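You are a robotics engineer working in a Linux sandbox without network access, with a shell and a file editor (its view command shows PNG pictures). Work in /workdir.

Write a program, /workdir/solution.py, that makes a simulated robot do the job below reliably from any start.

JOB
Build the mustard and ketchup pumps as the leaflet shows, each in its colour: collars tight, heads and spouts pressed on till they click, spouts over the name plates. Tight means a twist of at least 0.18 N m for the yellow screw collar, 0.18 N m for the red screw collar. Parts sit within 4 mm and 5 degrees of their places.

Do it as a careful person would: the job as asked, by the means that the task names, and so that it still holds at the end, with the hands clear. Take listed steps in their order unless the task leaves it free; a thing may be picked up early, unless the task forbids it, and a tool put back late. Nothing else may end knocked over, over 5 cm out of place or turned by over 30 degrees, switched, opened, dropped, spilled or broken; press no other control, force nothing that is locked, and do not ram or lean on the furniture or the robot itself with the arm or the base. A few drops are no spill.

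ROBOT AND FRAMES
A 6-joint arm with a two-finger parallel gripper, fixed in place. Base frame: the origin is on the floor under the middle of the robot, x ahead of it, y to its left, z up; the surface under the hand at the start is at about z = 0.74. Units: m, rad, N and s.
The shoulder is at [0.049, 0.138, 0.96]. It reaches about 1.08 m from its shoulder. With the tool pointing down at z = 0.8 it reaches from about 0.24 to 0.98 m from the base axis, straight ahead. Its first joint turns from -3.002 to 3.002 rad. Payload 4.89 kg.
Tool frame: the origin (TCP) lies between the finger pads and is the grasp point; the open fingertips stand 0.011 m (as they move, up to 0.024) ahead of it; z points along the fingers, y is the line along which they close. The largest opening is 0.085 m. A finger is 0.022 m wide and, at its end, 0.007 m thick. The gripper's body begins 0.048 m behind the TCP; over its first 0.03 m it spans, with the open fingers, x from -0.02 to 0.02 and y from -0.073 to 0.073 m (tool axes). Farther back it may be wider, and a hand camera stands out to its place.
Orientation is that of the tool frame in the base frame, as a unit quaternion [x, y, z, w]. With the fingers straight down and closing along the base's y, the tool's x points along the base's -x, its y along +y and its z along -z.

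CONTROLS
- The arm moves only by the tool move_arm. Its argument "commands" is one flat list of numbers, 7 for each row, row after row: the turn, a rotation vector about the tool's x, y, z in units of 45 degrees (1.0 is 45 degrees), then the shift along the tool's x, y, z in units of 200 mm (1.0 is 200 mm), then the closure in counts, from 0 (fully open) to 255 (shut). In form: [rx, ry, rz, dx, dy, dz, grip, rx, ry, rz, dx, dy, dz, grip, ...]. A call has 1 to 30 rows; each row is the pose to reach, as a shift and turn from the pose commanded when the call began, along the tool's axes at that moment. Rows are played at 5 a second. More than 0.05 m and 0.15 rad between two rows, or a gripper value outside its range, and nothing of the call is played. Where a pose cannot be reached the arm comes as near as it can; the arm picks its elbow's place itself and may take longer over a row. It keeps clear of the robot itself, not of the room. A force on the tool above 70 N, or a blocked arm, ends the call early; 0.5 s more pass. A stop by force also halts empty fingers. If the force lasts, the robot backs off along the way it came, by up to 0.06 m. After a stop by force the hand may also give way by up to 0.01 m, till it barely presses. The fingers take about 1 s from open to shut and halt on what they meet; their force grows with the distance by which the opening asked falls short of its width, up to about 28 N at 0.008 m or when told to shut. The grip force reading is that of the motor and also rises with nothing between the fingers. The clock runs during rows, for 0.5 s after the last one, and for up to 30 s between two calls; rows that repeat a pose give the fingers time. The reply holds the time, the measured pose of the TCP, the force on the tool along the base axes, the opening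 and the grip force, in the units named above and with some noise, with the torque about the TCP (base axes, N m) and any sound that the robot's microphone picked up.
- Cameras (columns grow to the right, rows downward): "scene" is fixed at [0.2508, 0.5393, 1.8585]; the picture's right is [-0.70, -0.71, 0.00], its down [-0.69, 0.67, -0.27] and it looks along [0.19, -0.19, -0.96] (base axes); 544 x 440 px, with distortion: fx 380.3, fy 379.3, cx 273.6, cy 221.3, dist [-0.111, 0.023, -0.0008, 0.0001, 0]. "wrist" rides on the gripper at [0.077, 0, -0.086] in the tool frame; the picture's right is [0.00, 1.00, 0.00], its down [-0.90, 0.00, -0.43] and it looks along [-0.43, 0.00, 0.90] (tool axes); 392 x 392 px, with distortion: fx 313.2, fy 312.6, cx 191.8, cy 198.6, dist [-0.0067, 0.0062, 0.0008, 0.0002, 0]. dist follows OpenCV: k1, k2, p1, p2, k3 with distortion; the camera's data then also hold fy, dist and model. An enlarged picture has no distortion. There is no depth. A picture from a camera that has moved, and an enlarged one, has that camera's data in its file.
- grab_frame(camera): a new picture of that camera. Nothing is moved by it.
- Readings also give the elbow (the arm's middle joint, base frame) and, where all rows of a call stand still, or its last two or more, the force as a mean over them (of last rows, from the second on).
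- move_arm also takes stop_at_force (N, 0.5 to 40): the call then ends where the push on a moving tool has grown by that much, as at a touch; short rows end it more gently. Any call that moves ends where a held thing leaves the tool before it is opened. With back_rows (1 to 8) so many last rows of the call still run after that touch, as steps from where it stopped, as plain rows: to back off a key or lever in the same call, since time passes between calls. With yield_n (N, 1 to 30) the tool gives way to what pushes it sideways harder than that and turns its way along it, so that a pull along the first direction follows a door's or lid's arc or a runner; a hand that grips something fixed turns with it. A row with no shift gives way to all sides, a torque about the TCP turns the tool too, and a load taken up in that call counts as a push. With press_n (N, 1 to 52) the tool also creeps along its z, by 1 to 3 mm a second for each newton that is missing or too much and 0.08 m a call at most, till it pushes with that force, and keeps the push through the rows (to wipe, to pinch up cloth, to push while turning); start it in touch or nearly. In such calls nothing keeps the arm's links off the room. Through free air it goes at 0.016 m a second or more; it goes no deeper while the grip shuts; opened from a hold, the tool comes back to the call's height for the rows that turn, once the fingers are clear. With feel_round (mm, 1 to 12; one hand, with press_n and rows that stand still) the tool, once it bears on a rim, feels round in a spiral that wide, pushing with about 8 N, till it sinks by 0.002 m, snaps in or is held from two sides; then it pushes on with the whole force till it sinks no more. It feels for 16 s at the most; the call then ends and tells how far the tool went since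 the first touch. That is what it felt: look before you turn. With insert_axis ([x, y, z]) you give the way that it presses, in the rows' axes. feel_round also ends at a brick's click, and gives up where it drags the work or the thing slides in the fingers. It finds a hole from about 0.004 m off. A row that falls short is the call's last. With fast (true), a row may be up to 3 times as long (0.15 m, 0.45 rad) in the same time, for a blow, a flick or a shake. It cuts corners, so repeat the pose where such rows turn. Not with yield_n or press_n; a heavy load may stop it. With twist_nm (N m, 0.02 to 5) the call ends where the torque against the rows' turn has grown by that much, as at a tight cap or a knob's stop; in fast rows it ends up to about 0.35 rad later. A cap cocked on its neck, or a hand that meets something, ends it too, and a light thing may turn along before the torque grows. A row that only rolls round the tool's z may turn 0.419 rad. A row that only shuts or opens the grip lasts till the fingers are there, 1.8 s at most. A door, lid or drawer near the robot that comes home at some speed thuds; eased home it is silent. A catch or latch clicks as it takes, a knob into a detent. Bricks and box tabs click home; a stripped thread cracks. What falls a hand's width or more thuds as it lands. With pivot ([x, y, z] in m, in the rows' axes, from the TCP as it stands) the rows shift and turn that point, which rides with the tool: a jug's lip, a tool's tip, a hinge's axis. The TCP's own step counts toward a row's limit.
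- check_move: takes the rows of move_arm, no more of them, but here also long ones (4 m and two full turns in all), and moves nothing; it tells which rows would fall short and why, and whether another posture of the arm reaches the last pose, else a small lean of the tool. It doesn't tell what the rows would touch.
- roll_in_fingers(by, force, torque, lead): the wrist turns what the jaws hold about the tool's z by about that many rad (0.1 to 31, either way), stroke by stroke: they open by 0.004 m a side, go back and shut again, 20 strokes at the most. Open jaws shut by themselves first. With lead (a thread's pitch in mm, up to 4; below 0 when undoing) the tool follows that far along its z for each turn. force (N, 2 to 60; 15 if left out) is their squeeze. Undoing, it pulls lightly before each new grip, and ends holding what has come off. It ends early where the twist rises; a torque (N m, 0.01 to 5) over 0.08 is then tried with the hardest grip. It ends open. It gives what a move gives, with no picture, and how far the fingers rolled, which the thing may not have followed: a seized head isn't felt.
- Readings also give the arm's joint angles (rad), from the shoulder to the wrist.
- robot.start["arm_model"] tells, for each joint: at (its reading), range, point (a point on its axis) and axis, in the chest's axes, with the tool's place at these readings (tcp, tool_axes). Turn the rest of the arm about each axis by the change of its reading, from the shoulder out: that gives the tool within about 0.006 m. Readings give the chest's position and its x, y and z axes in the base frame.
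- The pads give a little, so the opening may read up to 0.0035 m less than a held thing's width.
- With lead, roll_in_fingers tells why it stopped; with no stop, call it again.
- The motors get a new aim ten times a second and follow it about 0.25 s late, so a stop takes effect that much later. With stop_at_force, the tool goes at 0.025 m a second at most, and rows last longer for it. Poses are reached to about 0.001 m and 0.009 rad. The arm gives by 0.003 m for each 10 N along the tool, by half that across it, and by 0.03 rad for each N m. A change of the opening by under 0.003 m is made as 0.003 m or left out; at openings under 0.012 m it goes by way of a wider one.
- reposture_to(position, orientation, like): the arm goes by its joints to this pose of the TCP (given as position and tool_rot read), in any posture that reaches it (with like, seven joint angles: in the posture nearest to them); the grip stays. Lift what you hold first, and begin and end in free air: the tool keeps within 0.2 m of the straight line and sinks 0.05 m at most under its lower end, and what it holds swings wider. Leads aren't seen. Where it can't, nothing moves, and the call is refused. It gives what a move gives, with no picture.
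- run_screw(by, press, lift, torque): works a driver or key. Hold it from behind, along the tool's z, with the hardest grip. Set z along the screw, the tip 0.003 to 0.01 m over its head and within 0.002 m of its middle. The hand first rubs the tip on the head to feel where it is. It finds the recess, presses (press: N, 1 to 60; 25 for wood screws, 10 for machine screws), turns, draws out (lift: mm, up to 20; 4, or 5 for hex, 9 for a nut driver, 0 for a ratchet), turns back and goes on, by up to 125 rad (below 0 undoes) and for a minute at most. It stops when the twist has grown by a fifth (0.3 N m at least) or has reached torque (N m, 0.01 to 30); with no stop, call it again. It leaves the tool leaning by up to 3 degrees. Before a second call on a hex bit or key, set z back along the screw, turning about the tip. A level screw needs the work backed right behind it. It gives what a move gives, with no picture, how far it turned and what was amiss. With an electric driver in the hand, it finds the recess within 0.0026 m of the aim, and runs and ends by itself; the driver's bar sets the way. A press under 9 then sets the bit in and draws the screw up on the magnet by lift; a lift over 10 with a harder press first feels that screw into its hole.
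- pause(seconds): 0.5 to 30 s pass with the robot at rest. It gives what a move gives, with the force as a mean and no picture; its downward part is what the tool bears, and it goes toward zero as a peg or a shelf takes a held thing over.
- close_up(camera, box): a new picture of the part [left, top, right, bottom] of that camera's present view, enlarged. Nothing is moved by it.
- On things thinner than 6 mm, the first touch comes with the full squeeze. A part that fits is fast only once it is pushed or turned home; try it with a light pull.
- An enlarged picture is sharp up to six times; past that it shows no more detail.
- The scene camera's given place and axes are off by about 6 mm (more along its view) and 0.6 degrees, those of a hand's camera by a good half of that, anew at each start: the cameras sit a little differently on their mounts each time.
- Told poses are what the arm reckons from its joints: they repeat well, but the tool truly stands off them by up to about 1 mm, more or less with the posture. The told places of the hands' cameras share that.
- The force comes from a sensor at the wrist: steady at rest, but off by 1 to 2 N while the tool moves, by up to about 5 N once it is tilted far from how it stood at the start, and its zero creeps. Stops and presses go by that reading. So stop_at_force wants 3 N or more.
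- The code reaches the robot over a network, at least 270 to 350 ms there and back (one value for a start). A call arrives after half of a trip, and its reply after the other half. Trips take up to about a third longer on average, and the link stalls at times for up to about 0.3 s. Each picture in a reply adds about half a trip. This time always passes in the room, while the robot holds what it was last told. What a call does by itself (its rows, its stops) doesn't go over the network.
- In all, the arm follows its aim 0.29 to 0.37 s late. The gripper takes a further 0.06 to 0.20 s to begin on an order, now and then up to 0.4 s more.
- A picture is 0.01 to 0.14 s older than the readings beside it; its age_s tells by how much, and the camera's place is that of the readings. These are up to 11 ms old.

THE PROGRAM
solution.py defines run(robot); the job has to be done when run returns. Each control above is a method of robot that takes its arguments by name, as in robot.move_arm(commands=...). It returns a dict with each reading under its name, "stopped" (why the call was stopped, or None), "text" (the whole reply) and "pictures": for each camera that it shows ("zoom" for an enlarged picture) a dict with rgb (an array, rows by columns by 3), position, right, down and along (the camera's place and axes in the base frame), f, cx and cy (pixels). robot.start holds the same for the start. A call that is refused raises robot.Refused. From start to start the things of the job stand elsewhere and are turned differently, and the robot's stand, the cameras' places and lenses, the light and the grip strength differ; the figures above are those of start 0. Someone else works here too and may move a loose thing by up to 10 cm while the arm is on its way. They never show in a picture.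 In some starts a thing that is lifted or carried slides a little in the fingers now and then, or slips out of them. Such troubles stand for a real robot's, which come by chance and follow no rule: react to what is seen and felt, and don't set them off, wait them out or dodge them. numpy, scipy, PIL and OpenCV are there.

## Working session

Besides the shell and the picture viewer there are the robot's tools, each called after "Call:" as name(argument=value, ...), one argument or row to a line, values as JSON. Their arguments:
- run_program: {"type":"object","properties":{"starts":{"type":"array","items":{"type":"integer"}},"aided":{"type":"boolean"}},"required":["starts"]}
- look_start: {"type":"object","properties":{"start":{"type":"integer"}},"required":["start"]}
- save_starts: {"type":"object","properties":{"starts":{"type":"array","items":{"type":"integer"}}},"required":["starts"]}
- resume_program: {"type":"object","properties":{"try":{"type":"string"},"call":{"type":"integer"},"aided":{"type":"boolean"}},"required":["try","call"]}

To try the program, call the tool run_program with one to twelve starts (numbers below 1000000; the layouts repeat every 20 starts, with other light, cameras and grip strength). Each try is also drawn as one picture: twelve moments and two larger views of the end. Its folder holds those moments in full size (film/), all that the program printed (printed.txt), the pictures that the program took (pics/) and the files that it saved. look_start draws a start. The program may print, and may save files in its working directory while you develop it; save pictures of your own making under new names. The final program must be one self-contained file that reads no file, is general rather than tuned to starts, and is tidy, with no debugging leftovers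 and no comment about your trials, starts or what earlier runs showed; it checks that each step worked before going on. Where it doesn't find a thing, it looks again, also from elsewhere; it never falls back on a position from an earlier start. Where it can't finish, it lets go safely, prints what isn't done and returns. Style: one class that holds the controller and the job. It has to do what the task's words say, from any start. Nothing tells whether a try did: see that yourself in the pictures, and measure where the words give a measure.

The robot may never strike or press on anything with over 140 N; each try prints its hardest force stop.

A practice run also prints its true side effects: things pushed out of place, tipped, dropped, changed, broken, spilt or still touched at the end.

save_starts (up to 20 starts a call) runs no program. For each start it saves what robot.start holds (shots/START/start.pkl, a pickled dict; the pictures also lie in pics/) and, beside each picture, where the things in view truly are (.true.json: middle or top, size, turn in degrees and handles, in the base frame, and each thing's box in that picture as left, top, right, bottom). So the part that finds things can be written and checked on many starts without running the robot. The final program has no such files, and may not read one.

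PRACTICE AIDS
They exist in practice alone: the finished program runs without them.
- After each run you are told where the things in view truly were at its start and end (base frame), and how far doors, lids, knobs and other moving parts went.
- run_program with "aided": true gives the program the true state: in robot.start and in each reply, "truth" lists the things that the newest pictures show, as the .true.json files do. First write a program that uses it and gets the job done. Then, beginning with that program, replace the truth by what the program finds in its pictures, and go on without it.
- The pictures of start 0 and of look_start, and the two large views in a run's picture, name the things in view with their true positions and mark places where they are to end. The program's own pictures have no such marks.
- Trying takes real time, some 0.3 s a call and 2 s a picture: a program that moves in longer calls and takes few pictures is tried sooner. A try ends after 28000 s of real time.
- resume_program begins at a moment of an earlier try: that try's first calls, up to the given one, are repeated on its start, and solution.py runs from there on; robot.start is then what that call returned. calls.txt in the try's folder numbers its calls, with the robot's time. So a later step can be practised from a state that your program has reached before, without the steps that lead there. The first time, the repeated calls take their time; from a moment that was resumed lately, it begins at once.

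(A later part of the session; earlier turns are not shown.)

```bash
cd /workdir; cat src/b_see.py
```

```text
class PumpBuilder:
    """The arm's controller and the job."""

    def __init__(self, robot):
        self.robot = robot
        self.things = []
        self.pumps = {colour: {} for colour in COLOURS}
        self.chosen = {}
        self.table = None
        self.held = None
        self.hold = None
        self.last_taken = None
        self.mount_error = np.eye(4)
        self.white = np.ones(3, np.float32)
        self.tries = np.random.default_rng(0).normal(size=(1500, 12))
        self.tries[0] = 0
        self.note(robot.start)
        self.lens = self.view_from(robot.start['pictures']['wrist'])
        self.mount = inverse(self.tool) @ self.lens.camera
        self.aperture = WIDEST
        self.aim = self.tool

    def note(self, reply):
        self.tool = pose(reply['position'], Rotation.from_quat(reply['tool_rot']).as_rotvec())
        self.opening = reply['grip_width']
        for sound in re.findall('snap|click|pop', str(reply.get('heard'))):
            if self.last_taken:
                self.last_taken.clicked = sound != 'pop'
        if self.held:
            self.held.pose = self.tool @ inverse(self.hold.tool)
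        return reply

    def others(self, *but):
        """The things whose places are known, apart from some."""
        return [thing for thing in self.things
                if not thing.lost and not any(thing is other for other in but)]

    def built(self):
        return [part for pump in self.pumps.values() for part in pump.values()]

    # ------------------------------------------------------------------------------ pictures

    def view_from(self, picture):
        axes = np.c_[picture['right'], picture['down'], picture['along']]
        image = cv2.GaussianBlur(picture['rgb'].astype(np.float32), (0, 0), 0.8)
        return SimpleNamespace(
            image=image, paint=paint_of(image / self.white),
            camera=pose(picture['position'], Rotation.from_matrix(axes).as_rotvec()),
            focal=np.array([picture['f'], picture.get('fy', picture['f'])]),
            centre=np.array([picture['cx'], picture['cy']]),
            dist=picture.get('dist', np.zeros(5)), tool=self.tool, opening=self.opening)

    def photo(self, *things):
        """A picture from the wrist, enlarged on some things or else whole."""
        self.note(self.robot.pause(seconds=0.5))
        if not things:
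            return self.view_from(self.robot.grab_frame(camera='wrist')['pictures']['wrist'])
        self.lens.camera = self.tool @ self.mount
        points = np.vstack([carried(t.pose, SHAPES[t.kind].skin) for t in things])
        size = self.lens.image.shape[0]
        pixels = self.project(self.lens, points).clip(0, size)
        low, high = pixels.min(axis=0), pixels.max(axis=0)
        half = int(np.clip((high - low).max() / 2 + 25, 50, size / 2))
        u, v = np.clip((low + high) / 2, half, size - half).astype(int).tolist()
        reply = self.robot.close_up(camera='wrist', box=[u - half, v - half, u + half, v + half])
        return self.view_from(reply['pictures']['zoom'])

    def camera_of(self, view):
        return view.camera @ self.mount_error

    def project(self, view, points):
        camera = self.camera_of(view)
        local = (points - camera[:3, 3]) @ camera[:3, :3]
        flat = local[..., :2] / local[..., 2:].clip(1e-3)
        k1, k2, p1, p2, k3 = view.dist
        r2 = np.sum(flat ** 2, axis=-1, keepdims=True).clip(0, 2)
        scale = 1 + r2 * (k1 + r2 * (k2 + r2 * k3)) + 2 * (flat @ (p2, p1))[..., None]
        return ((flat * scale + r2 * (p2, p1)) * view.focal + view.centre).astype(np.float32)

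    def sample(self, view, layers, points):
        pixels = self.project(view, points).reshape(len(points), -1, 2)
        values = cv2.remap(layers, pixels, None, cv2.INTER_LINEAR, borderMode=cv2.BORDER_REPLICATE)
        return values.reshape(*points.shape[:-1], -1)

    @staticmethod
    def unhidden(points, eye, hiders):
        """Which points no solid hides from the eye; hiders are (solids, frame, margin)."""
        sight = unit(eye - points)[:, None] * np.geomspace(2 * MM, 0.2, 30)[:, None]
        free = np.ones(len(points), bool)
        for solids, frame, margin in hiders:
            free &= distance_to(solids, frame, points[:, None] + sight).min(axis=1) > margin
        return free

    def visible(self, thing, view, points):
        """Which of a thing's points a picture shows."""
        hiders = [(SHAPES[thing.kind].solids, thing.pose, -0.4 * MM),
                  (fingers(view.opening), view.tool, 0.5 * MM)]
        hiders += [(SHAPES[other.kind].solids, other.pose, -0.4 * MM) for other in self.others(thing)
                   if self.gap(thing, other) < 0.1]
        pixels = self.project(view, points)
        shown = np.all((pixels > 4) & (pixels < np.array(view.image.shape[1::-1]) - 5), axis=1)
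        if shown.any():
            shown[shown] = self.unhidden(points[shown], self.camera_of(view)[:3, 3], hiders)
        return shown

    @staticmethod
    def middle(thing):
        return carried(thing.pose, SHAPES[thing.kind].middle[None])[0]

    def gap(self, one, other):
        """The room between the balls that enclose two things."""
        return (np.linalg.norm(self.middle(one) - self.middle(other))
                - SHAPES[one.kind].radius - SHAPES[other.kind].radius)

    @staticmethod
    def contour(thing, eye):
        """Points and tangents of a thing's edges and flanks, as seen from the eye."""
        form = SHAPES[thing.kind]
        curves = [*form.edges, *(form.soft_edges if thing.pose[2, 2] < 0.98 else ())]
        for start, end, diameter in form.tubes:
            axis = unit(np.subtract(end, start))
            toward = (eye - thing.pose[:3, 3]) @ thing.pose[:3, :3] / MM - start
            toward -= axis * (toward @ axis)
            sin = diameter / 2 / max(np.linalg.norm(toward), diameter)
            for cos in np.sqrt(1 - sin ** 2) * np.array([-1, 1]):
                flank = diameter / 2 * (cos * np.cross(axis, unit(toward)) + sin * unit(toward))
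                curves.append(line(start + flank, end + flank))
        curves = np.vstack(curves)
        points = carried(thing.pose, curves[:, :3] * MM)
        tangents = curves[:, 3:] @ thing.pose[:3, :3].T
        broadside = np.linalg.norm(np.cross(unit(eye - points), tangents), axis=1) > 0.2
        return points[broadside], tangents[broadside]

    def edges_near(self, view, points, tangents, normals, reach):
        """Offsets and strengths of the clearest edges across each point of a contour."""
        pixel = np.linalg.norm(points - view.camera[:3, 3], axis=1).mean() / view.focal[0]
        step = max(pixel / 2, reach / 80)
        across = np.arange(-int(reach / step) - 8, int(reach / step) + 9) * step
        along = np.linspace(-1, 1, 5) * max(0.6 * MM, 1.5 * pixel)
        grid = (points[:, None, None] + across[:, None, None] * normals[:, None, None]
                + along[:, None] * tangents[:, None, None])
        profile = self.sample(view, view.image, grid).mean(axis=2)
        slope = np.linalg.norm(profile[:, 2:] - profile[:, :-2], axis=2) * max(pixel / step, 1) / 2
        before, here, after = slope[:, :-2], slope[:, 1:-1], slope[:, 2:]
        summit = ((after - before) / (2 * here - before - after).clip(1e-6)).clip(-1, 1) / 2
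        rival = cv2.dilate(here, np.ones((1, 2 * int(4 * pixel / step) + 1), np.uint8))
        strength = ((here > before) & (here >= after)) * here ** 2 / (here ** 2 + 9)
        strength *= np.sqrt(here / rival.clip(1e-6))
        best = np.argsort(-strength, axis=1)[:, :8]
        return (np.take_along_axis(across[2:-2] + step * summit, best, axis=1),
                np.take_along_axis(strength, best, axis=1), np.full(len(points), pixel))

    def fit(self, thing, views, spread, pivot=None, mount_spread=(0,) * 6):
        """Moves a thing's pose onto the edges in some pictures; tells how well it matches.

        The spreads are the expected errors (mm and degrees) of the thing, along and about the
        axes of the pivot, and of the camera on its mount.
        """
        pivot = pose(thing.pose[:3, 3]) if pivot is None else pivot
        spread = np.r_[spread, mount_spread] * np.tile(np.repeat([MM, DEG], 3), 2)
        extent = max(spread[:3].max(), spread[3:6].max() * SHAPES[thing.kind].radius, spread[6:9].max())
        moved, match, scatter = np.zeros(12), 0.0, 1.0
        while scatter * extent > 0.2 * MM:
            rows = []
            for view in views:
                camera = self.camera_of(view)
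                points, tangents = self.contour(thing, camera[:3, 3])
                shown = self.visible(thing, view, points)
                if shown.sum() < 8:
                    continue
                points, tangents = points[shown], tangents[shown]
                normals = unit(np.cross(camera[:3, 3] - points, tangents))
                slopes = [sign * vectors @ frame[:3, :3] for sign, frame in ((1, pivot), (-1, camera))
                          for vectors in (normals, np.cross(points - frame[:3, 3], normals))]
                reach = 3 * scatter * extent + 1 * MM
                rows.append((np.hstack(slopes) * spread,
                             *self.edges_near(view, points, tangents, normals, reach)))
            thing.seen = sum(len(row[0]) for row in rows)
            if not rows:
                return 0.0
            step, match = self.align(*map(np.concatenate, zip(*rows)), moved, scatter, extent)
            moved += step
            step = step * spread
            shifted = pivot @ pose(step[:3], step[3:6])
            thing.pose = shifted @ inverse(pivot) @ thing.pose
            pivot = shifted
            self.mount_error = self.mount_error @ pose(step[6:9], step[9:])
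            scatter *= 0.55
        return match

    def align(self, slopes, offsets, strengths, pixels, moved, scatter, extent):
        """The step, in spreads, that best lays a contour on edges: searched, then solved."""
        blur = np.maximum(max(0.4 * scatter * extent, 0.25 * MM), 0.6 * pixels)[:, None]

        def pull(shift, some=slice(None)):
            miss = (shift[..., None] - offsets[some]) / blur[some]
            return strengths[some] * np.exp(-0.5 * miss ** 2)

        some = slice(None, None, 1 + len(slopes) // 160)
        tries = self.tries * scatter
        merit = pull(tries @ slopes[some].T, some).max(axis=2).mean(axis=1)
        step = tries[np.argmax(merit - 0.004 * np.sum((moved + tries) ** 2, axis=1))]
        for _ in range(4):
            pulls = pull(slopes @ step)
            wanted = np.take_along_axis(offsets, pulls.argmax(axis=1)[:, None], axis=1)[:, 0]
            weighted = slopes.T * pulls.max(axis=1) / (1.2 * MM) ** 2
            step = np.linalg.solve(weighted @ slopes + np.eye(12), weighted @ wanted - moved)
        return step, pull(slopes @ step).max(axis=1).mean()

    @staticmethod
    def spots(thing):
        """Points on a thing's painted surfaces, by the channel of their paint."""
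        spots = {}
        for solid in SHAPES[thing.kind].solids:
            if solid.paint:
                channel = PAINTS.index(thing.colour if solid.paint == 'own' else solid.paint)
                points = skin([solid], max(4 * MM, solid.half.max() / 6))
                spots.setdefault(channel, []).append(carried(thing.pose, points))
        return {channel: np.vstack(points) for channel, points in spots.items()}

    def shown_spots(self, thing, view):
        """The spots that face the camera and that nothing hides."""
        eye = self.camera_of(view)[:3, 3]
        for channel, points in self.spots(thing).items():
            outward = points + 2 * MM * unit(eye - points)
            facing = distance_to(SHAPES[thing.kind].solids, thing.pose, outward) > 0.7 * MM
            points = points[facing & self.visible(thing, view, points)]
            if len(points):
                yield channel, points

    def paint_match(self, thing, views):
        """The share of a thing's visible surface that has the paint it should."""
        plain, chrome = [np.full(4, 0.35)], [np.ones(8)]
        for view in views:
            for channel, points in self.shown_spots(thing, view):
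                hits = chrome if PAINTS[channel] == 'chrome' else plain
                hits.append(self.sample(view, view.paint, points)[:, channel])
        return np.concatenate(plain).mean() * np.concatenate(chrome).mean() ** 0.5

    def chart(self, views, corner, cells, cell, level):
        """The edges (as doubled angles) and the paints that pictures show on a level plane."""
        total = np.zeros((cells[1], cells[0], len(PAINTS) + 3), np.float32)
        plane = np.array([[cell, 0, corner[0]], [0, cell, corner[1]], [0, 0, level], [0, 0, 1]])
        for view in views:
            camera = self.camera_of(view)
            free = np.ones(view.image.shape[:2], np.float32)
            hiders = [(solid, view.tool) for solid in fingers(view.opening)]
            hiders += [(solid, t.pose) for t in self.others() for solid in SHAPES[t.kind].solids]
            for solid, frame in hiders:
                points = carried(frame, skin([solid], max(solid.corner, solid.half.max() / 2)))
                if points[:, 2].max() > level + 5 * MM:
                    points[:, 2] = points[:, 2].clip(level)
                    pixels = self.project(view, points).clip(-3000, 3000).astype(np.int32)
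                    cv2.fillConvexPoly(free, cv2.convexHull(pixels), 0)
            lens = np.c_[np.diag(np.r_[view.focal, 0])[:, :2], np.r_[view.centre, 1]]
            warp = lens @ inverse(camera)[:3] @ plane
            soft = cv2.GaussianBlur(view.image, (0, 0), 0.4 * cell * view.focal[0] / (camera[2, 3] - level))
            image, paint, free = (
                cv2.warpPerspective(layer, warp, cells, flags=cv2.INTER_LINEAR | cv2.WARP_INVERSE_MAP)
                for layer in (soft, view.paint, free))
            dx, dy = (cv2.Sobel(image, -1, *order, scale=1 / 8) for order in ((1, 0), (0, 1)))
            xx, yy, xy = (np.einsum('ijk,ijk->ij', *pair) for pair in ((dx, dx), (dy, dy), (dx, dy)))
            edges = np.dstack([yy - xx, -2 * xy]) / (xx + yy + 60)[..., None]
            total += np.dstack([edges, paint, free]) * cv2.erode(free, None)[..., None]
        return np.ascontiguousarray(np.moveaxis(total[..., :-1] / total[..., -1:].clip(0.5), -1, 0))

    def stencil(self, thing, level_step):
        """A thing from straight above: its edge points with their directions, and its spots."""
        eye = thing.pose[:3, 3] + 5 * UP
        hiders = [(SHAPES[thing.kind].solids, thing.pose, -0.4 * MM)]
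        points, tangents = self.contour(thing, eye)
        shown = self.unhidden(points, eye, hiders)
        groups = {None: np.c_[points, np.arctan2(tangents[:, 1], tangents[:, 0])][shown]}
        for channel, points in self.spots(thing).items():
            inside = distance_to(hiders[0][0], thing.pose, points - 3 * MM * UP) < -1 * MM
            shown = self.unhidden(points, eye, hiders) & inside
            groups[channel] = np.c_[points, 0 * shown][shown]
        for key, rows in groups.items():
            rows[:, 2] = TABLE + np.round((rows[:, 2] - TABLE) / level_step) * level_step
            most = 70 if key is None else 24
            groups[key] = rows[np.linspace(0, len(rows) - 1, min(most, len(rows))).astype(int)]
        return {key: rows for key, rows in groups.items() if len(rows)}

    @staticmethod
    def stencil_score(stencil, charts, yaw, cell, rim):
        """How well a stencil, turned by a yaw, matches the charts at every place inside their rim."""
        score = 1
        for channel, rows in stencil.items():
            total = 0
            places = np.round(carried(yawed(yaw), rows[:, :3])[:, :2] / cell).astype(int) + rim
            for (x, y), (level, angle) in zip(places, rows[:, 2:].tolist()):
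                window = charts(level)[:, y:y - 2 * rim, x:x - 2 * rim]
                if channel is None:
                    total += window[0] * np.float32(np.cos(2 * (angle + yaw)))
                    total += window[1] * np.float32(np.sin(2 * (angle + yaw)))
                else:
                    total += window[2 + channel]
            score *= (total.clip(0) / len(rows)) ** (1 if channel is None else 1 / max(len(stencil) - 1, 1))
        return score

    def candidates(self, kind, colour, views, area, rests):
        """Guesses, the likeliest first, at a thing that rests in an area in one of some ways."""
        form = SHAPES[kind]
        cell = np.clip(form.radius / 26, 2 * MM, 5 * MM)
        rim = int(form.radius / cell) + 3
        corner = np.array(area[:2])
        cells = tuple((((area[2:] - corner) / cell).astype(int) + 2 * rim).tolist())
        charts = lru_cache(60)(partial(self.chart, views, corner - rim * cell, cells, cell))
        guesses = []
        for rest in rests:
            stencil = self.stencil(thing_at(kind, colour, rest), 1.5 * cell)
            period = form.period if abs(rest[2, 2]) > 0.99 else 2 * np.pi
            best = best_yaw = np.float32(0)
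            for yaw in np.arange(0, period or 0.01, min(1.6 * cell / form.radius, 0.15)):
                score = self.stencil_score(stencil, charts, yaw, cell, rim)
                best, best_yaw = np.maximum(best, score), np.where(score > best, yaw, best_yaw)
            for y, x in np.argwhere((best == cv2.dilate(best, np.ones((9, 9)))) & (best > 0.08)):
                place = pose((*(corner + cell * np.array([x, y])), 0), (0, 0, best_yaw[y, x]))
                guesses.append(thing_at(kind, colour, place @ rest, merit=best[y, x]))
        return (guess for guess in by_merit(guesses) if self.plausible(guess))

    def plausible(self, guess):
        """Whether a thing could be there: on the table or on another thing, and not inside one."""
        middle = self.middle(guess)
        points = carried(guess.pose, SHAPES[guess.kind].skin)
        drop = points[:, 2].min() - TABLE
        for other in self.others():
            if self.gap(guess, other) < 0.01:
                solids = SHAPES[other.kind].solids
                if np.mean(distance_to(solids, other.pose, 0.7 * points + 0.3 * middle) < 0) > 0.15:
                    return False
                drop = min(drop, distance_to(solids, other.pose, points).min())
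        return drop < 8 * MM and self.on_table(middle, -0.01)

    def outline_table(self, views):
        """The outline of the table's top, as a convex polygon."""
        cell, corner = 8 * MM, np.array(WORK_AREA[:2]) - 0.2
        green = self.chart(views, corner, (175, 240), cell, TABLE)[2 + PAINTS.index('table')] > 0.6
        green = cv2.morphologyEx(green.astype(np.uint8), cv2.MORPH_OPEN, np.ones((5, 5)))
        if green.sum() < 2000:
            raise RuntimeError('the table was not found')
        return (corner + cell * cv2.convexHull(cv2.findNonZero(green))).astype(np.float32)

    def on_table(self, point, margin):
        return cv2.pointPolygonTest(self.table, tuple(point[:2]), True) > margin

    def find(self, kind, colour, views, inclines=(0,)):
        """Guesses, the best first, at a thing anywhere on the table."""
        guesses = list(islice(self.candidates(kind, colour, views, WORK_AREA, ways_to_lie(kind, inclines)),
                              8 * len(inclines)))
        for guess in guesses:
            guess.merit *= self.paint_match(guess, views)
        guesses = by_merit(guesses)[:3 * len(inclines)]
        for guess in guesses:
            guess.merit *= self.fit(guess, views, (3, 3, 0, 0, 0, 2))
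        return by_merit(guesses)

    def in_blocks(self, kind, colour):
        """Guesses at a plunger or a spout in the free holes of the drying blocks."""
        guesses = [thing_at(kind, colour, block.pose @ pose(np.array(hole) * MM, (0, 0, yaw)))
                   for block in self.others() if block.kind == 'block'
                   for hole in BLOCK_HOLES.get(kind, ())
                   for yaw in ((0, np.pi) if SHAPES[kind].period else (0,))]
        return [guess for guess in guesses
                if all(np.linalg.norm((guess.pose - other.pose)[:3, 3]) > 0.01
                       for other in self.others() if other.kind == kind)]

    def weigh(self, guesses, views, spread):
        """Fits guesses to some pictures; gives those that differ, by the edges that bear them out."""
        guesses = [guess for guess in guesses if self.paint_match(guess, views) > 0.1]
        for guess in guesses:
            guess.match = self.fit(guess, views, spread, pose(self.middle(guess)))
            guess.paint = self.paint_match(guess, views)
            likelihood = 1.15 if guess.pose[2, 2] > 0.99 else 1
            sunk = TABLE - carried(guess.pose, SHAPES[guess.kind].skin)[:, 2].min()
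            guess.merit = (guess.seen * (guess.match - 0.2) * min(0.4 + guess.paint, 1) * likelihood
                           * np.interp(sunk, (2 * MM, 8 * MM), (1, 0.5)))
        kept = []
        for guess in by_merit(guesses):
            if not any(self.alike(guess, other) for other in kept):
                kept.append(guess)
        return kept

    def alike(self, one, other):
        """Whether two guesses at a thing come to the same."""
        change = inverse(one.pose) @ other.pose
        return (np.linalg.norm(self.middle(one) - self.middle(other)) < 6 * MM and change[2, 2] > 0.98
                and (SHAPES[one.kind].period < 2 * np.pi or change[0, 0] > 0.95))

    def find_in_block(self, kind, colour, views):
        """Guesses, the best first, at a part standing in a drying block."""
        guesses = self.weigh(self.in_blocks(kind, colour), views, (1.5, 1.5, 0, 1, 1, 4))
        return sorted((guess for guess in guesses if guess.match > 0.45),
                      key=lambda guess: -guess.match * min(guess.paint, 0.3))
```

```bash
cd /workdir; cat src/c_move.py; cat src/z_dev.py; cat rv.py; cat ed.py
```

```text
    # ------------------------------------------------------------------------------ moving

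    @staticmethod
    def between(start, goal, shares):
        """Poses along a way on which the last joint keeps off its limits.

        A short way is straight; a long one curves round the robot.
        """
        roll = np.diff(arm_at(np.array([start, goal])).roll)[0]
        swing = turn_of(inverse(start) @ goal @ yawed(-roll))
        poses = np.array([start @ pose(turn=share * swing) @ yawed(share * roll) for share in shares])
        poses[:, :3, 3] = start[:3, 3] + shares[:, None] * (goal - start)[:3, 3]
        if np.linalg.norm((goal - start)[:2, 3]) > 0.12:
            first, last = (complex(*(end[:3, 3] - SHOULDER)[:2]) for end in (start, goal))
            places = first * (last / first) ** shares
            poses[:, :2, 3] = SHOULDER[:2] + np.c_[places.real, places.imag]
        return poses

    def way(self, start, goal, shift, turn):
        """Poses from start to goal, in steps of at most that shift and turn."""
        poses = self.between(start, goal, np.linspace(0, 1, 11))
        steps = inverse(poses[:-1]) @ poses[1:]
        count = int(10 * max(np.linalg.norm(steps[:, :3, 3], axis=1).max() / shift,
                             np.linalg.norm(turn_of(steps), axis=1).max() / turn)) + 1
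        return self.between(start, goal, np.arange(1, count + 1) / count)

    def play(self, poses, **options):
        """One call of the arm through some poses, with the grip as it is asked to be."""
        strained = np.linalg.norm((self.aim - self.tool)[:3, 3]) > 2.5 * MM
        steps = inverse(self.aim if strained else self.tool) @ poses
        closure = round(255 * (1 - self.aperture / WIDEST))
        rows = np.c_[turn_of(steps) / (45 * DEG), steps[:, :3, 3] / 0.2, np.full(len(steps), closure)]
        reply = self.note(self.robot.move_arm(commands=rows.ravel().tolist(), **options))
        fell_short = 'out of reach' in reply['text']
        guarded = options and not reply['stopped'] and not fell_short
        self.aim = poses[-1] if guarded else self.tool
        if self.held and self.opening < self.hold.width - 6 * MM:
            self.lose('it slipped out of the fingers')
        if reply['stopped'] and self.held and 'force' not in reply['stopped']:
            self.lose(reply['stopped'])
        if fell_short or (reply['stopped'] and not options):
            raise RuntimeError(f"the arm did not get there ({reply['stopped']})")
        return reply

    def lose(self, why):
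        part, self.held = self.held, None
        part.lost = True
        raise RuntimeError(f'the {part.kind} was lost: {why}')

    def move(self, goal, force=None):
        """Moves the tool straight to a pose; with a force, slowly and only up to that touch."""
        options = {'stop_at_force': force} if force else {}
        shift = 5 * MM if force else 30 * MM if self.held else 42 * MM
        poses = self.way(self.tool, goal, shift, 0.13)
        for chunk in np.array_split(poses, 1 + len(poses) // (30 if force else 22)):
            reply = self.play(chunk, **options)
            if reply['stopped']:
                break
        return reply

    def back_off(self, distance):
        """Draws the hand back along its fingers, as far as the arm reaches."""
        poses = np.array([backed(self.tool, way) for way in np.linspace(distance, 0, 9)])
        self.move(poses[np.argmax(arm_at(poses).in_reach)])

    def settle(self, goal):
        """Moves to a pose and takes out what error is left."""
        for _ in range(3):
            self.move(goal)
            error = inverse(goal) @ self.tool
            if np.linalg.norm(error[:3, 3]) < 0.5 * MM and np.linalg.norm(turn_of(error)) < 0.005:
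                break

    def set_grip(self, aperture):
        self.aperture = min(aperture, WIDEST)
        return self.play(self.tool[None])

    def hand_points(self, opening, laden):
        """Points on the hand and its load, in the tool frame."""
        hand = hand_skin(round(opening, 3))
        if not laden:
            return hand
        return np.vstack([hand, carried(inverse(self.hold.tool), SHAPES[self.held.kind].skin)])

    def clearance(self, tools, opening, laden=False, close_to=(), but=None):
        """The least room round the arm, the hand and its load at each pose; -1 out of reach.

        The fingertips may all but touch the table and the things that they work on.
        """
        arm = arm_at(tools)
        hand = self.hand_points(opening, laden)
        points = np.concatenate([carried(tools, hand), arm.balls], axis=1)
        radii = np.broadcast_to(np.r_[3 * MM * (hand[:, 2] < -45 * MM), arm.radii], points.shape[:2])
        tips = np.broadcast_to(np.r_[hand[:, 2] > finger_reach(opening) - 16 * MM, arm.radii < 0], radii.shape)
        room = points[..., 2] - TABLE - radii
        room += 8 * MM * (tips & (room > 1 * MM))
        for thing in self.others(self.held, but):
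            near = np.linalg.norm(points - self.middle(thing), axis=2) - radii < SHAPES[thing.kind].radius + 0.03
            gaps = distance_from(thing, points[near]) - radii[near]
            if any(thing is other for other in close_to):
                gaps += 8 * MM * (tips[near] & (gaps > 1 * MM))
            room[near] = np.minimum(room[near], gaps)
        return np.where(arm.in_reach, room.min(axis=1).clip(-0.5, 0.03), -1)

    def raised(self, tool, height):
        """The pose lifted till all in the hand is above a height, and moved in or out to be in reach."""
        points = self.hand_points(self.opening, bool(self.held))
        tool = lifted(tool, max(0, height - carried(tool, points)[:, 2].min()))
        inward = unit((SHOULDER - tool[:3, 3]) * (1, 1, 0))
        ways = np.arange(-0.25, 0.255, 0.01)
        options = np.array([pose(inward * way) @ tool for way in ways])
        well_in_reach = np.convolve(arm_at(options).in_reach, np.ones(5), 'same') == 5
        return options[np.argmin(np.abs(ways) - well_in_reach)]

    def route(self, ends):
        """The room on the lowest clear way over some poses, and its stops.

        The empty hand stays over all parts.
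        """
        routes = []
        for height in np.arange(0.045 if self.held else 0.17, 0.34, 0.04):
            stops = [ends[0], *(self.raised(end, TABLE + height) for end in ends), ends[-1]]
            poses = np.vstack([self.way(a, b, 15 * MM, 0.12) for a, b in zip(stops, stops[1:])])
            rooms = self.clearance(poses, self.opening, laden=bool(self.held))
            rooms = rooms[np.argmax(rooms > -1):]
            room = -1 if rooms.min() == -1 else rooms[2:-2].min(initial=25 * MM)
            routes.append((room - 0.02 * height, room, stops))
            if room >= 25 * MM:
                break
        return max(routes, key=lambda route: route[0])[1:]

    def travel(self, goal):
        """Goes to a pose; a leaning hand that cannot turn as it is comes upright on the way."""
        room, stops = self.route([self.tool, goal])
        if room <= 0:
            room, stops = self.route([self.tool, upright(self.tool), upright(goal), goal])
        if room <= 0:
            raise RuntimeError('no clear way was found')
        for before, stop in zip(stops, stops[1:]):
            if not np.allclose(before, stop, atol=1e-4):
                self.move(stop)

    def viewpoint(self, target, heading, pitch, distance):
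        """The tool pose from which the camera looks at a point."""
        ahead = pose(turn=np.full(3, 120 * DEG / np.sqrt(3)))
        camera = pose(target) @ yawed(heading) @ pitched(pitch) @ ahead @ pose((0, 0, -distance))
        return camera @ inverse(self.mount)

    def look_at(self, target, turn, pitch, distance, lowest, *things):
        """Takes a picture of a point, as nearly from the given side as the arm can; or None."""
        heading = np.arctan2(*(target - SHOULDER)[1::-1])
        options = np.array([self.viewpoint(target, heading + share * turn * DEG,
                                           (pitch + change) * DEG, distance + farther)
                            for share in (1, 0.6, 0) for change in (0, -7, 7, -14, -21, -28)
                            for farther in (0, 0.05, 0.1)])
        usable = (self.clearance(options, WIDEST) > 0.025) & (options[:, 2, 3] > lowest)
        if not usable.any():
            return None
        self.travel(options[np.argmax(usable)])
        if self.aperture < WIDEST:
            self.set_grip(WIDEST)
        return self.photo(*things)

    def look_round(self, target, turns, pitch, distance, *things):
        """Pictures of a point from several sides."""
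        views = [self.look_at(target, turn, pitch, distance, TABLE + 0.19, *things) for turn in turns]
        return [view for view in views if view]


# ======== development logger (not part of the final program)
import pickle, time, traceback, os
np.set_printoptions(precision=2, suppress=True, linewidth=200)
def _vec(M): return np.r_[M[:3, 3] * 1000, turn_of(M) / DEG]
def _tpose(t):
    T = pose((t['centre'][0], t['centre'][1], t['foot_top_z'][0]), (0, 0, t['yaw'] * DEG))
    return T @ pose((0, 0.024, 0)) if 'spout' in t['name'] else T
class _Spy:
    def __init__(s, robot, log): s.r = robot; s.start = robot.start; s.Refused = robot.Refused; s.n = 0; s.t = 0; s.truth = robot.start.get('truth', []); s.log = log; s.seen = {}
    def __getattr__(s, name):
        def call(**kw):
            s.n += 1; r = getattr(s.r, name)(**kw); s.t = r.get('t', s.t); s.last = r
            if r.get('truth'):
                s.truth = r['truth']
                for t in s.truth: s.seen[(t['name'], round(t['centre'][0], 2), round(t['centre'][1], 2))] = t
            if name == 'roll_in_fingers': s.log('   roll', r['text'].replace('\n', ' | ')[-900:])
            elif r.get('stopped') or r.get('heard') or 'out of reach' in r.get('text', ''):
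                s.log('   reply', name, 'stopped:', (r.get('stopped') or '')[:60], 'heard:', r.get('heard'), 'F', r.get('contact_force'), 'p', r.get('position'), 'w', r.get('grip_width'), [l for l in r['text'].split('\n') if 'out of reach' in l] or '')
            return r
        return call
class Dev(PumpBuilder):
    def __init__(s, robot):
        s.f = open('log.txt', 'w'); s.t0 = time.time(); s.rec = []; s.pics = []; s.quiet = 0
        super().__init__(_Spy(robot, s.log))
    def log(s, *a): print(f'[{s.robot.n} {s.robot.t:.0f}s {time.time() - s.t0:.0f}r]', *a, file=s.f, flush=True)
    def view_from(s, p):
        v = super().view_from(p); v.id = len(s.pics)
        s.pics.append(dict(pic={**p, 'rgb': cv2.imencode('.png', p['rgb'])[1]}, tool=s.tool, opening=s.opening, truth=s.robot.truth, call=s.robot.n)); return v
    def err(s, t, L=None):
        L = [u for u in (L or s.robot.truth) if u['name'].endswith(t.kind) and (t.colour is None or u['name'].startswith(t.colour))]
        if not L: return ''
        c = s.middle(t); u = min(L, key=lambda u: np.linalg.norm(u['centre'] - c)); p = np.degrees(SHAPES[t.kind].period) or 1e-6
        return f"truth_err {(c - u['centre']) * 1000} yaw {(np.degrees(yaw_of(t.pose)) - u['yaw'] + p / 2) % p - p / 2:.1f} tilt {angle_between(t.pose[:3, 2], UP) / DEG:.1f}/{u['tilt']}"
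    def fit(s, t, views, spread, pivot=None, *kw):
        b = t.pose.copy(); m = super().fit(t, views, spread, pivot, *kw)
        if not s.quiet:
            ax = np.eye(3) if pivot is None else pivot[:3, :3]; o = b[:3, 3] if pivot is None else pivot[:3, 3]; D = t.pose @ inverse(b)
            s.log(f'  fit {t.kind} v{views[0].id} m={m:.2f} paint={s.paint_match(t, views):.2f}', 'hand' if t is s.held else '', 'd', (carried(D, o[None])[0] - o) @ ax * 1000, turn_of(D) @ ax / DEG, s.err(t), _vec(s.mount_error) if kw else '')
            s.rec.append(dict(kind=t.kind, colour=t.colour, before=b, after=t.pose.copy(), views=[v.id for v in views], spread=spread, pivot=pivot, match=m, mount=s.mount_error.copy(), white=s.white, things=[(o.kind, o.colour, o.pose.copy()) for o in s.others(t)]))
        return m
    def quietly(s, f, *a, **kw):
        s.quiet += 1
        try: return f(*a, **kw)
        finally: s.quiet -= 1
    def desc(s, t):
        return f"{t.merit:.2f}/{getattr(t, 'match', 0):.2f} at {(s.middle(t) * 1000).round().astype(int).tolist()} inc {angle_between(t.pose[:3, 2], UP) / DEG:.0f}"
    def find(s, kind, colour, views, *a):
        r = s.quietly(super().find, kind, colour, views, *a)
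        s.log(' detect', kind, colour, len(views), r and f'[{r[0].merit:.2f}] ' + '; '.join(s.desc(t) for t in r[:3]) + ' ' + s.err(r[0], list(s.robot.seen.values()))); return r
    def weigh(s, guesses, views, spread):
        n = len(guesses); r = s.quietly(super().weigh, guesses, views, spread)
        s.log(' weigh', n, guesses and guesses[0].kind, views and f'v{views[0].id}', '; '.join(s.desc(t) for t in r[:4]), r and s.err(r[0], list(s.robot.seen.values()))); return r
    def search_at(s, part, place):
        n = len(s.pics); s.rec.append(dict(kind=part.kind, colour=part.colour, search=place, before=part.pose.copy(), views=[n], match=0, mount=s.mount_error.copy(), white=s.white, table=s.table, things=[(o.kind, o.colour, o.pose.copy()) for o in s.others()])); rec = s.rec[-1]
        r = super().search_at(part, place); rec['after'] = part.pose.copy(); rec['views'] = list(range(n, len(s.pics))) or [n]
        s.log('NOTE search_at', part.kind, place.round(2), r, s.desc(part), s.err(part)); return r
    def calibrate(s, stand): super().calibrate(stand); s.log(' white', s.white)
    def drag(s, part): s.log('NOTE drag', part.kind); super().drag(part)
    def leave(s, part):
        super().leave(part)
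        if part.kind == 'spout':
            c = part.colour; s.log('NOTE spout clicked', part.clicked, 'yaw vs seat/stand/plate', [round(yaw_of(inverse(T) @ part.pose) / DEG, 1) for T in (s.seat('spout', c), s.pumps[c]['stand'].pose, s.pumps[c]['plate'].pose)], s.err(part))
    def shift(s, part): s.log('NOTE shift', part.kind); super().shift(part)
    def advance(s, *a):
        s.log('STEP', *a)
        try: return super().advance(*a)
        except Exception: s.log('TROUBLE', traceback.format_exc().strip().split('\n')[-1]); raise
    def take(s, part, h):
        T = part.pose @ h.tool
        s.log(f' hold cost {h.cost:.2f} centre', h.centre * 1000, f'yaw {yaw_of(h.tool) / DEG:.0f} spare {h.spare * 1000:.0f} tilt {angle_between(T[:3, 2], -UP) / DEG:.0f} roll {arm_at(T[None]).roll[0]:.2f} at', T[:3, 3].round(3).tolist()); super().take(part, h)
    def lower_to(s, place): s.log(' set_down', place[:3, 3]); return super().lower_to(place)
    def insert(s, colour, offset, enough):
        p = s.held; r = super().insert(colour, offset, enough); s.log(' insert', r, np.array(offset) * 1000, f'dz {(p.pose[2, 3] - STEPS[p.kind].seat) * 1000:.1f} w {s.opening * 1000:.1f}'); return r
def run(robot):
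    d = Dev(robot)
    try: d.run()
    except Exception: d.log(traceback.format_exc()); print(traceback.format_exc()[-600:])
    finally: d.log('END'); pickle.dump(dict(pics=d.pics, rec=d.rec), open('rec.pkl', 'wb'))
# replay helper: load a run's record and draw fits
import pickle,sys
exec(open('/workdir/final.py').read())
from PIL import Image
np.set_printoptions(precision=2,suppress=True,linewidth=200)
class Rec:
    def __init__(s,run):
        s.R=pickle.load(open(f'/workdir/runs/{run}/rec.pkl','rb')); s.b=PumpBuilder(SimpleNamespace(start=pickle.load(open('/workdir/shots/0/start.pkl','rb'))))
    def view(s,i):
        p=s.R['pics'][i]; s.b.tool=p['tool']; s.b.opening=p['opening']; v=s.b.view_from({**p['pic'],'rgb':cv2.imdecode(p['pic']['rgb'],1)}); v.rgb=cv2.imdecode(p['pic']['rgb'],1); return v
    def fitrec(s,i,kind=None):
        r=[r for r in s.R['rec'] if r['views'][0]==i and kind in(None,r['kind'])][0]; b=s.b
        b.mount_error=r['mount']; b.white=r.get('white',b.white); b.table=r.get('table',b.table); b.things=[thing_at(k,c,T) for k,c,T in r['things']]
        t=thing_at(r['kind'],r['colour'],r['after']); b.things.append(t); return r,t
    def draw(s,v,things,size=600,spots=True,crop=True):
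        b=s.b; P=np.vstack([b.project(v,carried(t.pose,SHAPES[t.kind].skin)) for t in things]).clip(0,v.rgb.shape[0]-1); c=(P.min(0)+P.max(0))/2; h=(P.max(0)-P.min(0)).max()*.6+5
        if not crop: h=v.rgb.shape[0]/2; c=np.array([h,h])
        k=size/2/h; M=np.array([[k,0,size/2-k*c[0]],[0,k,size/2-k*c[1]]]); im=cv2.warpAffine(v.rgb,M,(size,size),flags=cv2.INTER_CUBIC)
        def dots(p,col):
            for q in b.project(v,p)@M[:,:2].T+M[:,2]: cv2.circle(im,(int(q[0]),int(q[1])),1,col,-1)
        for t in things:
            p,_=b.contour(t,b.camera_of(v)[:3,3]); dots(p[b.visible(t,v,p)],(255,0,255))
            if spots:
                for ch,p in b.spots(t).items():
                    p=p[b.visible(t,v,p)]
                    if len(p): ok=b.sample(v,v.paint,p)[:,ch]>.5; dots(p[ok],(0,255,0)); dots(p[~ok],(0,0,255))
        return im
def save(ims,name,cols=3):
    ims=ims+[0*ims[0]]*(-len(ims)%cols); Image.fromarray(np.vstack([np.hstack(ims[i:i+cols]) for i in range(0,len(ims),cols)])).save(f'/workdir/v/{name}.png')
def sub(f,a,b,n=1):
    s=open(f).read(); assert s.count(a)>=1,(f,a); open(f,'w').write(s.replace(a,b,n))
def between(f,a,z,b):
    """replace from a up to (not including) z"""
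    s=open(f).read(); i=s.index(a); j=s.index(z,i+1); open(f,'w').write(s[:i]+b+s[j:])
A,B,C,D,Z='src/a_head.py','src/b_see.py','src/c_move.py','src/d_job.py','src/z_dev.py'
```

```bash
cd /workdir; sed -n 1,330p src/d_job.py
```

```text
    # ------------------------------------------------------------------------------ finding

    def sweep(self, round_):
        """Pictures of the whole table from above; every round looks from other places."""
        turn, shift = ((0, 0), (60, 0.12), (-60, -0.12))[round_]
        views = []
        for row, x in enumerate((0.46, 0.72, 0.98)):
            for y in (-0.3, 0.02, 0.34, 0.66)[::-1 if row % 2 else 1]:
                target = np.array([x - abs(shift) / 2, y + shift, TABLE])
                views.append(self.look_at(target, turn, 78, 0.51, TABLE + 0.33))
        return [view for view in views if view]

    def locate(self, kind, colour, sweeps):
        """Adds a thing to the known ones, sweeping the table again while it is not found."""
        find = self.find_in_block if kind in BLOCK_HOLES else self.find
        while not (found := find(kind, colour, sum(sweeps, []))) or found[0].merit < 0.1 / len(sweeps):
            if len(sweeps) == 3:
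                raise LookupError(f'a {kind} was not found')
            sweeps.append(self.sweep(len(sweeps)))
        self.things.append(found[0])
        return found[0]

    def calibrate(self, stand):
        """Finds how the camera sits on its mount and its colour cast, from views of the stand."""
        views = [self.look_at(self.middle(stand), turn, pitch, distance, TABLE + 0.2, stand)
                 for turn, pitch, distance in ((-130, 65, 0.33), (-55, 80, 0.29), (0, 48, 0.34),
                                               (65, 65, 0.36), (135, 65, 0.31))]
        views = [view for view in views if view]
        if not any(self.fit(stand, views, (5, 5, 0, 0, 0, 1.5), None, (4, 4, 8, 0.4, 0.4, 0.4)) > least
                   for least in (0.65, 0.65, 0.5)):
            raise RuntimeError('the camera could not be calibrated on the stand')
        steel = np.vstack([self.sample(view, view.image, points) for view in views
                           for channel, points in self.shown_spots(stand, view) if PAINTS[channel] == 'pale'])
        steel = steel[(steel.min(axis=1) > 70) & (steel.max(axis=1) < 240)]
        if len(steel) > 20:
            self.white = np.median(steel / steel.mean(axis=1, keepdims=True), axis=0)

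    def survey(self):
        """Finds every thing of the job."""
        self.move(self.raised(self.tool, TABLE + 0.36))
        sweeps = [self.sweep(0)]
        self.table = self.outline_table(sweeps[0])
        stand = self.locate('stand', None, sweeps)
        leaflet = self.locate('leaflet', None, sweeps)
        self.calibrate(stand)
        for view in sum(sweeps, []):
            view.paint = paint_of(view.image / self.white)
        self.fit(leaflet, sweeps[0], (10, 10, 0, 0, 0, 1))
        for pump in self.pumps.values():
            pump['stand'] = stand
        for kind in ('block', 'well', 'barrel'):
            for _ in COLOURS:
                self.locate(kind, None, sweeps)
        for kind in ('plate', 'collar', 'head'):
            for colour in COLOURS:
                self.locate(kind, colour, sweeps)
        views = []
        for block in [thing for thing in self.things if thing.kind == 'block']:
            pair = self.look_round(self.middle(block) + 0.05 * UP, (-30, 30), 55, 0.33)
            self.fit(block, pair, (2, 2, 0, 0, 0, 1))
            views += pair
        for kind in BLOCK_HOLES:
            for colour in COLOURS:
                self.locate(kind, colour, [views])

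    def refine(self, thing, view, shift, rise):
        """Refines a thing's pose if a picture shows it there; tells whether it does."""
        before = thing.pose
        standing = thing.pose[2, 2] > np.cos(6 * DEG)
        lean = 0.2 if standing and thing.kind not in BLOCK_HOLES and rise < 1 else 1.2
        yaw = 0 if standing and not SHAPES[thing.kind].period else 5 if rise > 1 else 3
        pivot = None if standing else pose(self.middle(thing))
        match = self.fit(thing, [view], (shift, shift, rise, lean, lean, yaw), pivot)
        there = match > 0.33 and self.paint_match(thing, [view]) > 0.1
        if not there:
            thing.pose = before
        return there

    def confirm(self, thing, view, shift=3, rise=0.3, strict=True):
        """Refines a thing's pose; if the picture does not show it there, it counts as lost.

        Unless strict, that is not so for a thing that is out of sight or was searched for before.
        """
        if not self.refine(thing, view, shift, rise) and (strict or thing.seen > 15 and not thing.searched):
            thing.lost = True
            raise RuntimeError(f'the {thing.kind} is not where it was expected')

    def lay_down(self, guess, views):
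        """Lets a guess sink into a stable pose on its support, if the pictures allow that."""
        points = carried(guess.pose, SHAPES[guess.kind].skin)
        centre = points.mean(axis=0)
        level = min(TABLE + np.array(LEDGES) * MM, key=lambda level: abs(points[:, 2].min() - level))
        if abs(points[:, 2].min() - level) > 4 * MM:
            return
        leans = np.linspace(-3, 3, 25) * DEG
        turns = np.array([pose(turn=(x, y, 0)) for x in leans for y in leans])
        frame = pose(-centre) @ guess.pose
        for _ in range(8):
            heights = -carried(turns @ frame, SHAPES[guess.kind].skin)[..., 2].min(axis=1)
            frame = turns[heights.argmin()] @ frame
        place = pose((*centre[:2], level + heights.min()))
        laid = thing_at(guess.kind, guess.colour, place @ frame)
        if self.fit(laid, views, (1.5, 1.5, 0, 0, 0, 2), place) > 0.7 * guess.match:
            guess.pose = laid.pose

    def find_mouth(self, well, views):
        """Turns a lying well's pose to the side that is open: the closed ones mirror the green table."""
        middle = pose(self.middle(well))
        top = carried(well.pose, SHAPES['well'].skin)
        top = top[top[:, 2] > top[:, 2].max() - 3 * MM]

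        def warmth(frame):
            side = carried(frame, skin([box(95, 95, 32, 72)], 6 * MM))
            facing = [unit(view.camera[:3, 3] - side.mean(axis=0)) @ frame[:3, 2] for view in views]
            view = views[np.argmax(facing)]
            side = side[self.visible(thing_at('well', None, frame), view, side)]
            if max(facing) < 0.09 or len(side) < 30:
                return UNSEEN_WARMTH
            red, green, _ = np.divide(*(np.median(self.sample(view, view.image, points), axis=0) + 1
                                        for points in (side, top)))
            return red / green

        well.pose = max((middle @ turn @ inverse(middle) @ well.pose
                         for turn in ALL_ROUND[::6 if abs(well.pose[2, 0]) > 0.9 else 12]), key=warmth)

    def search_at(self, part, place):
        """Looks for a part near a place, however it may lie; tells whether it was found."""
        views = self.look_round(np.r_[place[:2], TABLE], (0, 70, -70), 75, 0.42)
        area = (*(place[:2] - 0.16), *(place[:2] + 0.16))
        rests = [rest for height in LEDGES
                 for rest in ways_to_lie(part.kind, range(0, 181, 30 if height else 15), height)]
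        found = list(self.candidates(part.kind, part.colour, views, area, rests))
        guesses = [thing_at(part.kind, part.colour, part.pose), *self.in_blocks(part.kind, part.colour)]
        for low, high, most in ((0.99, 2, 3), (0.3, 0.99, 5), (-0.3, 0.3, 8), (-0.9, -0.3, 4), (-2, -0.9, 3)):
            guesses += [guess for guess in found if low <= guess.pose[2, 2] < high][:most]
        guesses += [thing_at(part.kind, part.colour, self.seat(part.kind, colour)) for colour, pump
                    in self.pumps.items() if STEPS[part.kind].parent in pump and part.kind not in pump]
        guesses = self.weigh(guesses, views, (3, 3, 4, 5, 5, 5))
        while guesses and guesses[0].match > 0.3:
            spot = self.middle(guesses[0])
            rivals = [guess for guess in guesses if np.linalg.norm(self.middle(guess) - spot) < 0.06]
            guesses = [guess for guess in guesses if np.linalg.norm(self.middle(guess) - spot) >= 0.06]
            close = self.look_round(spot, (-75, 0, 75), 60, 0.33, *rivals[:6])
            best = next(iter(self.weigh(rivals[:6], close, (2, 2, 2, 4, 4, 4))), None)
            if best and best.match > 0.39:
                self.lay_down(best, close)
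                if part.kind == 'well' and abs(best.pose[2, 2]) < 0.1:
                    self.find_mouth(best, views + close)
                part.pose, part.lost, part.searched = best.pose, False, True
                return True
        return False

    def search(self, part):
        """Finds a lost part again: nearby first, then all over the table."""
        if self.search_at(part, self.middle(part)):
            return
        for round_ in range(3):
            guesses = self.find(part.kind, part.colour, self.sweep(round_), (0, 60, 90, 180))
            if any(self.search_at(part, self.middle(guess)) for guess in guesses[:2]):
                return
        raise LookupError(f'the {part.kind} was not found again')

    def search_stand(self):
        """Finds the stand again, and takes off the list of what is built a part that has left it."""
        built = [thing for thing in self.things if any(thing is part for part in self.built())]
        doubted = [(colour, part) for colour, pump in self.pumps.items()
                   for part in pump.values() if part.lost and part.kind != 'stand']
        for thing in built:
            thing.lost = True
        if not (found := next(iter(self.find('stand', None, self.sweep(0))), None)):
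            raise LookupError('the stand was not found again')
        self.fit(found, self.look_round(self.middle(found), (-60, 60), 65, 0.36), (3, 3, 0, 0, 0, 1))
        change = found.pose @ inverse(built[0].pose)
        for thing in built:
            thing.pose, thing.lost = change @ thing.pose, False
        for colour, part in doubted:
            part.lost = True
            self.search(part)
            if not self.in_place(part, colour):
                del self.pumps[colour][part.kind]

    # ------------------------------------------------------------------------------ planning

    def seat(self, kind, colour):
        """Where a part belongs, going by what it is put on."""
        pump, plan = self.pumps[colour], STEPS[kind]
        parent = pump[plan.parent]
        side = -1 if colour == 'yellow' else 1
        x, y, _ = carried(parent.pose, plan.mouth[None] * (side, 1, 1))[0]
        yaw = yaw_of(pump['stand'].pose)
        if SHAPES[parent.kind].period:
            twist = (yaw_of(parent.pose) - yaw + np.pi / 2) % np.pi - np.pi / 2
            yaw += twist / 2 if kind == 'spout' else twist
        return pose((x, y, plan.seat), (0, 0, yaw))

    def in_place(self, part, colour):
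        """Whether a part, as it was last seen, is on its seat; it may still have to be fastened."""
        plan = STEPS[part.kind]
        error = inverse(self.seat(part.kind, colour)) @ part.pose
        right_way_round = SHAPES[part.kind].period < 2 * np.pi or error[0, 0] > 0.5
        down = error[2, 3] < (plan.slack if plan.click else 3 * MM)
        return down and right_way_round and error[2, 2] > 0.99 and np.linalg.norm(error[:3, 3]) < 12 * MM

    def effort(self, tools, room):
        """The cost of working at some poses: tilt, turning of the wrist and want of room."""
        tilt = angle_between(tools[:, :3, 2], -UP)
        roll = arm_at(tools).roll
        cost = ((tilt / (30 * DEG)) ** 2 + 4 * (1 - room.clip(max=0.02) / 0.02) ** 2
                + 0.05 * np.abs(roll - arm_at(self.tool[None]).roll) + 0.04 * roll ** 2)
        return np.where(room > 2.5 * MM, cost, np.inf)

    def landing(self, part, hold, colour):
        """The cost and the turn of the easiest way to bring a part, so held, to its seat."""
        plan = STEPS[part.kind]
        seat = self.seat(part.kind, colour)
        yaws = np.arange(0, 2 * np.pi - 0.01, SHAPES[part.kind].period or 15 * DEG)
        if hold.for_now:
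            yaws = np.arange(-45, 46, 15) * DEG
        tools = np.array([seat @ yawed(yaw) @ hold.tool for yaw in yaws])
        poised = lifted(tools, plan.stroke)
        room = np.min([self.clearance(poses, hold.width + 14 * MM, close_to=self.pumps[colour].values())
                       for poses in (tools, backed(tools, 0.04), backed(tools, 0.08),
                                     poised, backed(poised, 0.06))], axis=0)
        cost = self.effort(tools, room) + 3 * hold.for_now * np.abs(yaws)
        return cost.min(), yaws[cost.argmin()]

    def holds_for(self, part):
        """The grips with which a part can be taken, the easiest first.

        The fingers come with some opening to spare, and with less where there is no room for it.
        """
        options = []
        supports = [part] + [thing for thing in self.things if thing.kind in ('block', 'stand')]
        tilts = np.array([DOWNWARD @ pitched(tilt * DEG) for tilt in range(-180, 180, 5)])
        for_now = part.kind == 'spout' and part.pose[2, 2] < 0.9
        for rank, (point, width, depth, closings) in enumerate(GRIPS[part.kind]):
            centre, width = np.array(point) * MM, width * MM
            forward = pose((0, 0, depth * MM - finger_reach(width)))
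            holds = np.concatenate([pose(centre) @ closing @ tilts @ forward for closing in closings])
            tools = part.pose @ holds
            slant = np.abs(tools[:, 2, 1])
            holds = holds[(tools[:, 2, 2] < -np.cos(STEEPEST)) & (slant < min(slant.min() + 0.15, 0.7))
                          & arm_at(backed(tools, 0.11)).in_reach & arm_at(lifted(tools, 0.05)).in_reach]
            shut = carried(part.pose @ holds, skin(fingers(width), 8 * MM))
            holds = holds[distance_from(part, shut).min(axis=1) > -1.2 * MM]
            for spare, penalty in ((20 * MM, 0), (8 * MM, 3)):
                tools, room = part.pose @ holds, np.full(len(holds), 0.03)
                for way in (0, 0.03, 0.06, 0.09):
                    clear = room > 0
                    room[clear] = np.minimum(room[clear], self.clearance(
                        backed(tools[clear], way), width + spare, close_to=supports))
                sight = angle_between((holds @ self.mount)[:, :3, 3] - centre, UP)
                costs = self.effort(tools, room) + penalty + 0.3 * rank + (1 - sight / (30 * DEG)).clip(0)
                options += [SimpleNamespace(cost=cost, tool=hold, width=width, spare=spare,
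                                            centre=centre, for_now=for_now)
                            for cost, hold in zip(costs, holds) if cost < np.inf]
                holds = holds[costs == np.inf]
        return sorted(options, key=lambda hold: hold.cost)

    def choose_hold(self, part, colour):
        """The grip with which a part is most easily both taken and put in; or None."""
        best, least = None, np.inf
        for hold in self.holds_for(part):
            tilt = angle_between(hold.tool[:3, 2], -UP)
            if tilt < STEEPEST and hold.cost + 0.2 + (tilt / (30 * DEG)) ** 2 < least:
                total = hold.cost + self.landing(part, hold, colour)[0]
                if total < least:
                    best, least = hold, total
        return best

    def free_place(self, part, hold, turn):
        """A pose on a clear part of the table at which a held part can be put, so turned; or None."""
        places = np.array([(x, y, TABLE) for x in np.arange(0.3, 0.8, 0.04) for y in np.arange(-0.5, 0.8, 0.04)
                           if self.on_table((x, y), 0.1) and 0.45 < np.hypot(x - SHOULDER[0], y) < 0.75])
        room = np.min([distance_to(SHAPES[thing.kind].solids, thing.pose, places)
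                       for thing in self.others(part)], axis=0)
        merit = room.clip(max=0.16) - 0.1 * np.linalg.norm(places - part.pose[:3, 3], axis=1)
        rest = resting(part.kind, turn)
        for x, y, _ in places[np.argsort(-merit)[:6]]:
            poses = pose((x, y, 0)) @ ALL_ROUND @ rest
            tools = poses @ hold.tool
            room = np.min([self.clearance(frames, hold.width + 14 * MM, close_to=[part])
                           for frames in (tools, backed(tools, 0.08), lifted(tools, 0.05))], axis=0)
            cost = self.effort(tools, room)
            if cost.min() < np.inf:
                return poses[cost.argmin()]
        return None

    def drags(self, part, top, turns):
        """Motions of a part over the table, about a point on its top, the most useful first."""
        start, points = part.pose, carried(part.pose, SHAPES[part.kind].skin)
        options = []
        for way, length, turn in product(ALL_ROUND[::2, :3, 0], (0.08, 0.14), turns):
            moves = np.array([pose(share * length * way) @ top @ yawed(share * turn * DEG) @ inverse(top)
                              for share in np.linspace(0, 1, 25)])
            room = np.min([distance_from(other, carried(moves[::3], points)).min(axis=1)
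                           for other in self.others(part)], axis=0)
            part.pose = moves[-1] @ start
            if room.min() > min(room[0], 10 * MM) - 2 * MM and self.on_table(self.middle(part), 0.06):
                part.pose = moves[19] @ start
                holds = self.holds_for(part)
                cost = holds[0].cost - np.log(len(holds)) if holds else 30
                options.append((cost - 20 * min(room[-1], 0.1) + 10 * length, moves))
        part.pose = start
        return [moves for _, moves in sorted(options, key=lambda option: option[0])]

    def drag_path(self, part, opening):
        """Tool poses with which fingertips on a part's top draw it to where it can be taken."""
        points = carried(part.pose, SHAPES[part.kind].skin)
        off_centre = np.linalg.norm((points - points.mean(axis=0))[:, :2], axis=1)
        top = pose(points[np.argmax(points[:, 2] - 0.3 * off_centre)])
        tools = np.concatenate([top @ ALL_ROUND[::2] @ DOWNWARD @ pitched(tilt * DEG)
                                @ pose((x * MM, 0, -finger_reach(opening)))
                                for tilt in (0, -20, 20, -40, 40) for x in (0, -7, 7)])
        for moves in self.drags(part, top, (0, -90, 90) if opening else (0,)):
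            cost = np.max([self.effort(frames, self.clearance(frames, opening, close_to=self.things, but=part))
                           for frames in (lifted(tools, 0.04), *(moves[::6, None] @ tools))], axis=0)
            if cost.min() < np.inf:
                return moves @ tools[cost.argmin()]
        raise RuntimeError(f'the {part.kind} cannot be reached')

    # ------------------------------------------------------------------------------ the job

    def take(self, part, hold):
        """Closes the fingers on a part."""
        self.last_taken = part
        self.set_grip(hold.width + hold.spare)
        self.travel(backed(part.pose @ hold.tool, 0.09))
        self.move(backed(part.pose @ hold.tool, 0.05))
```

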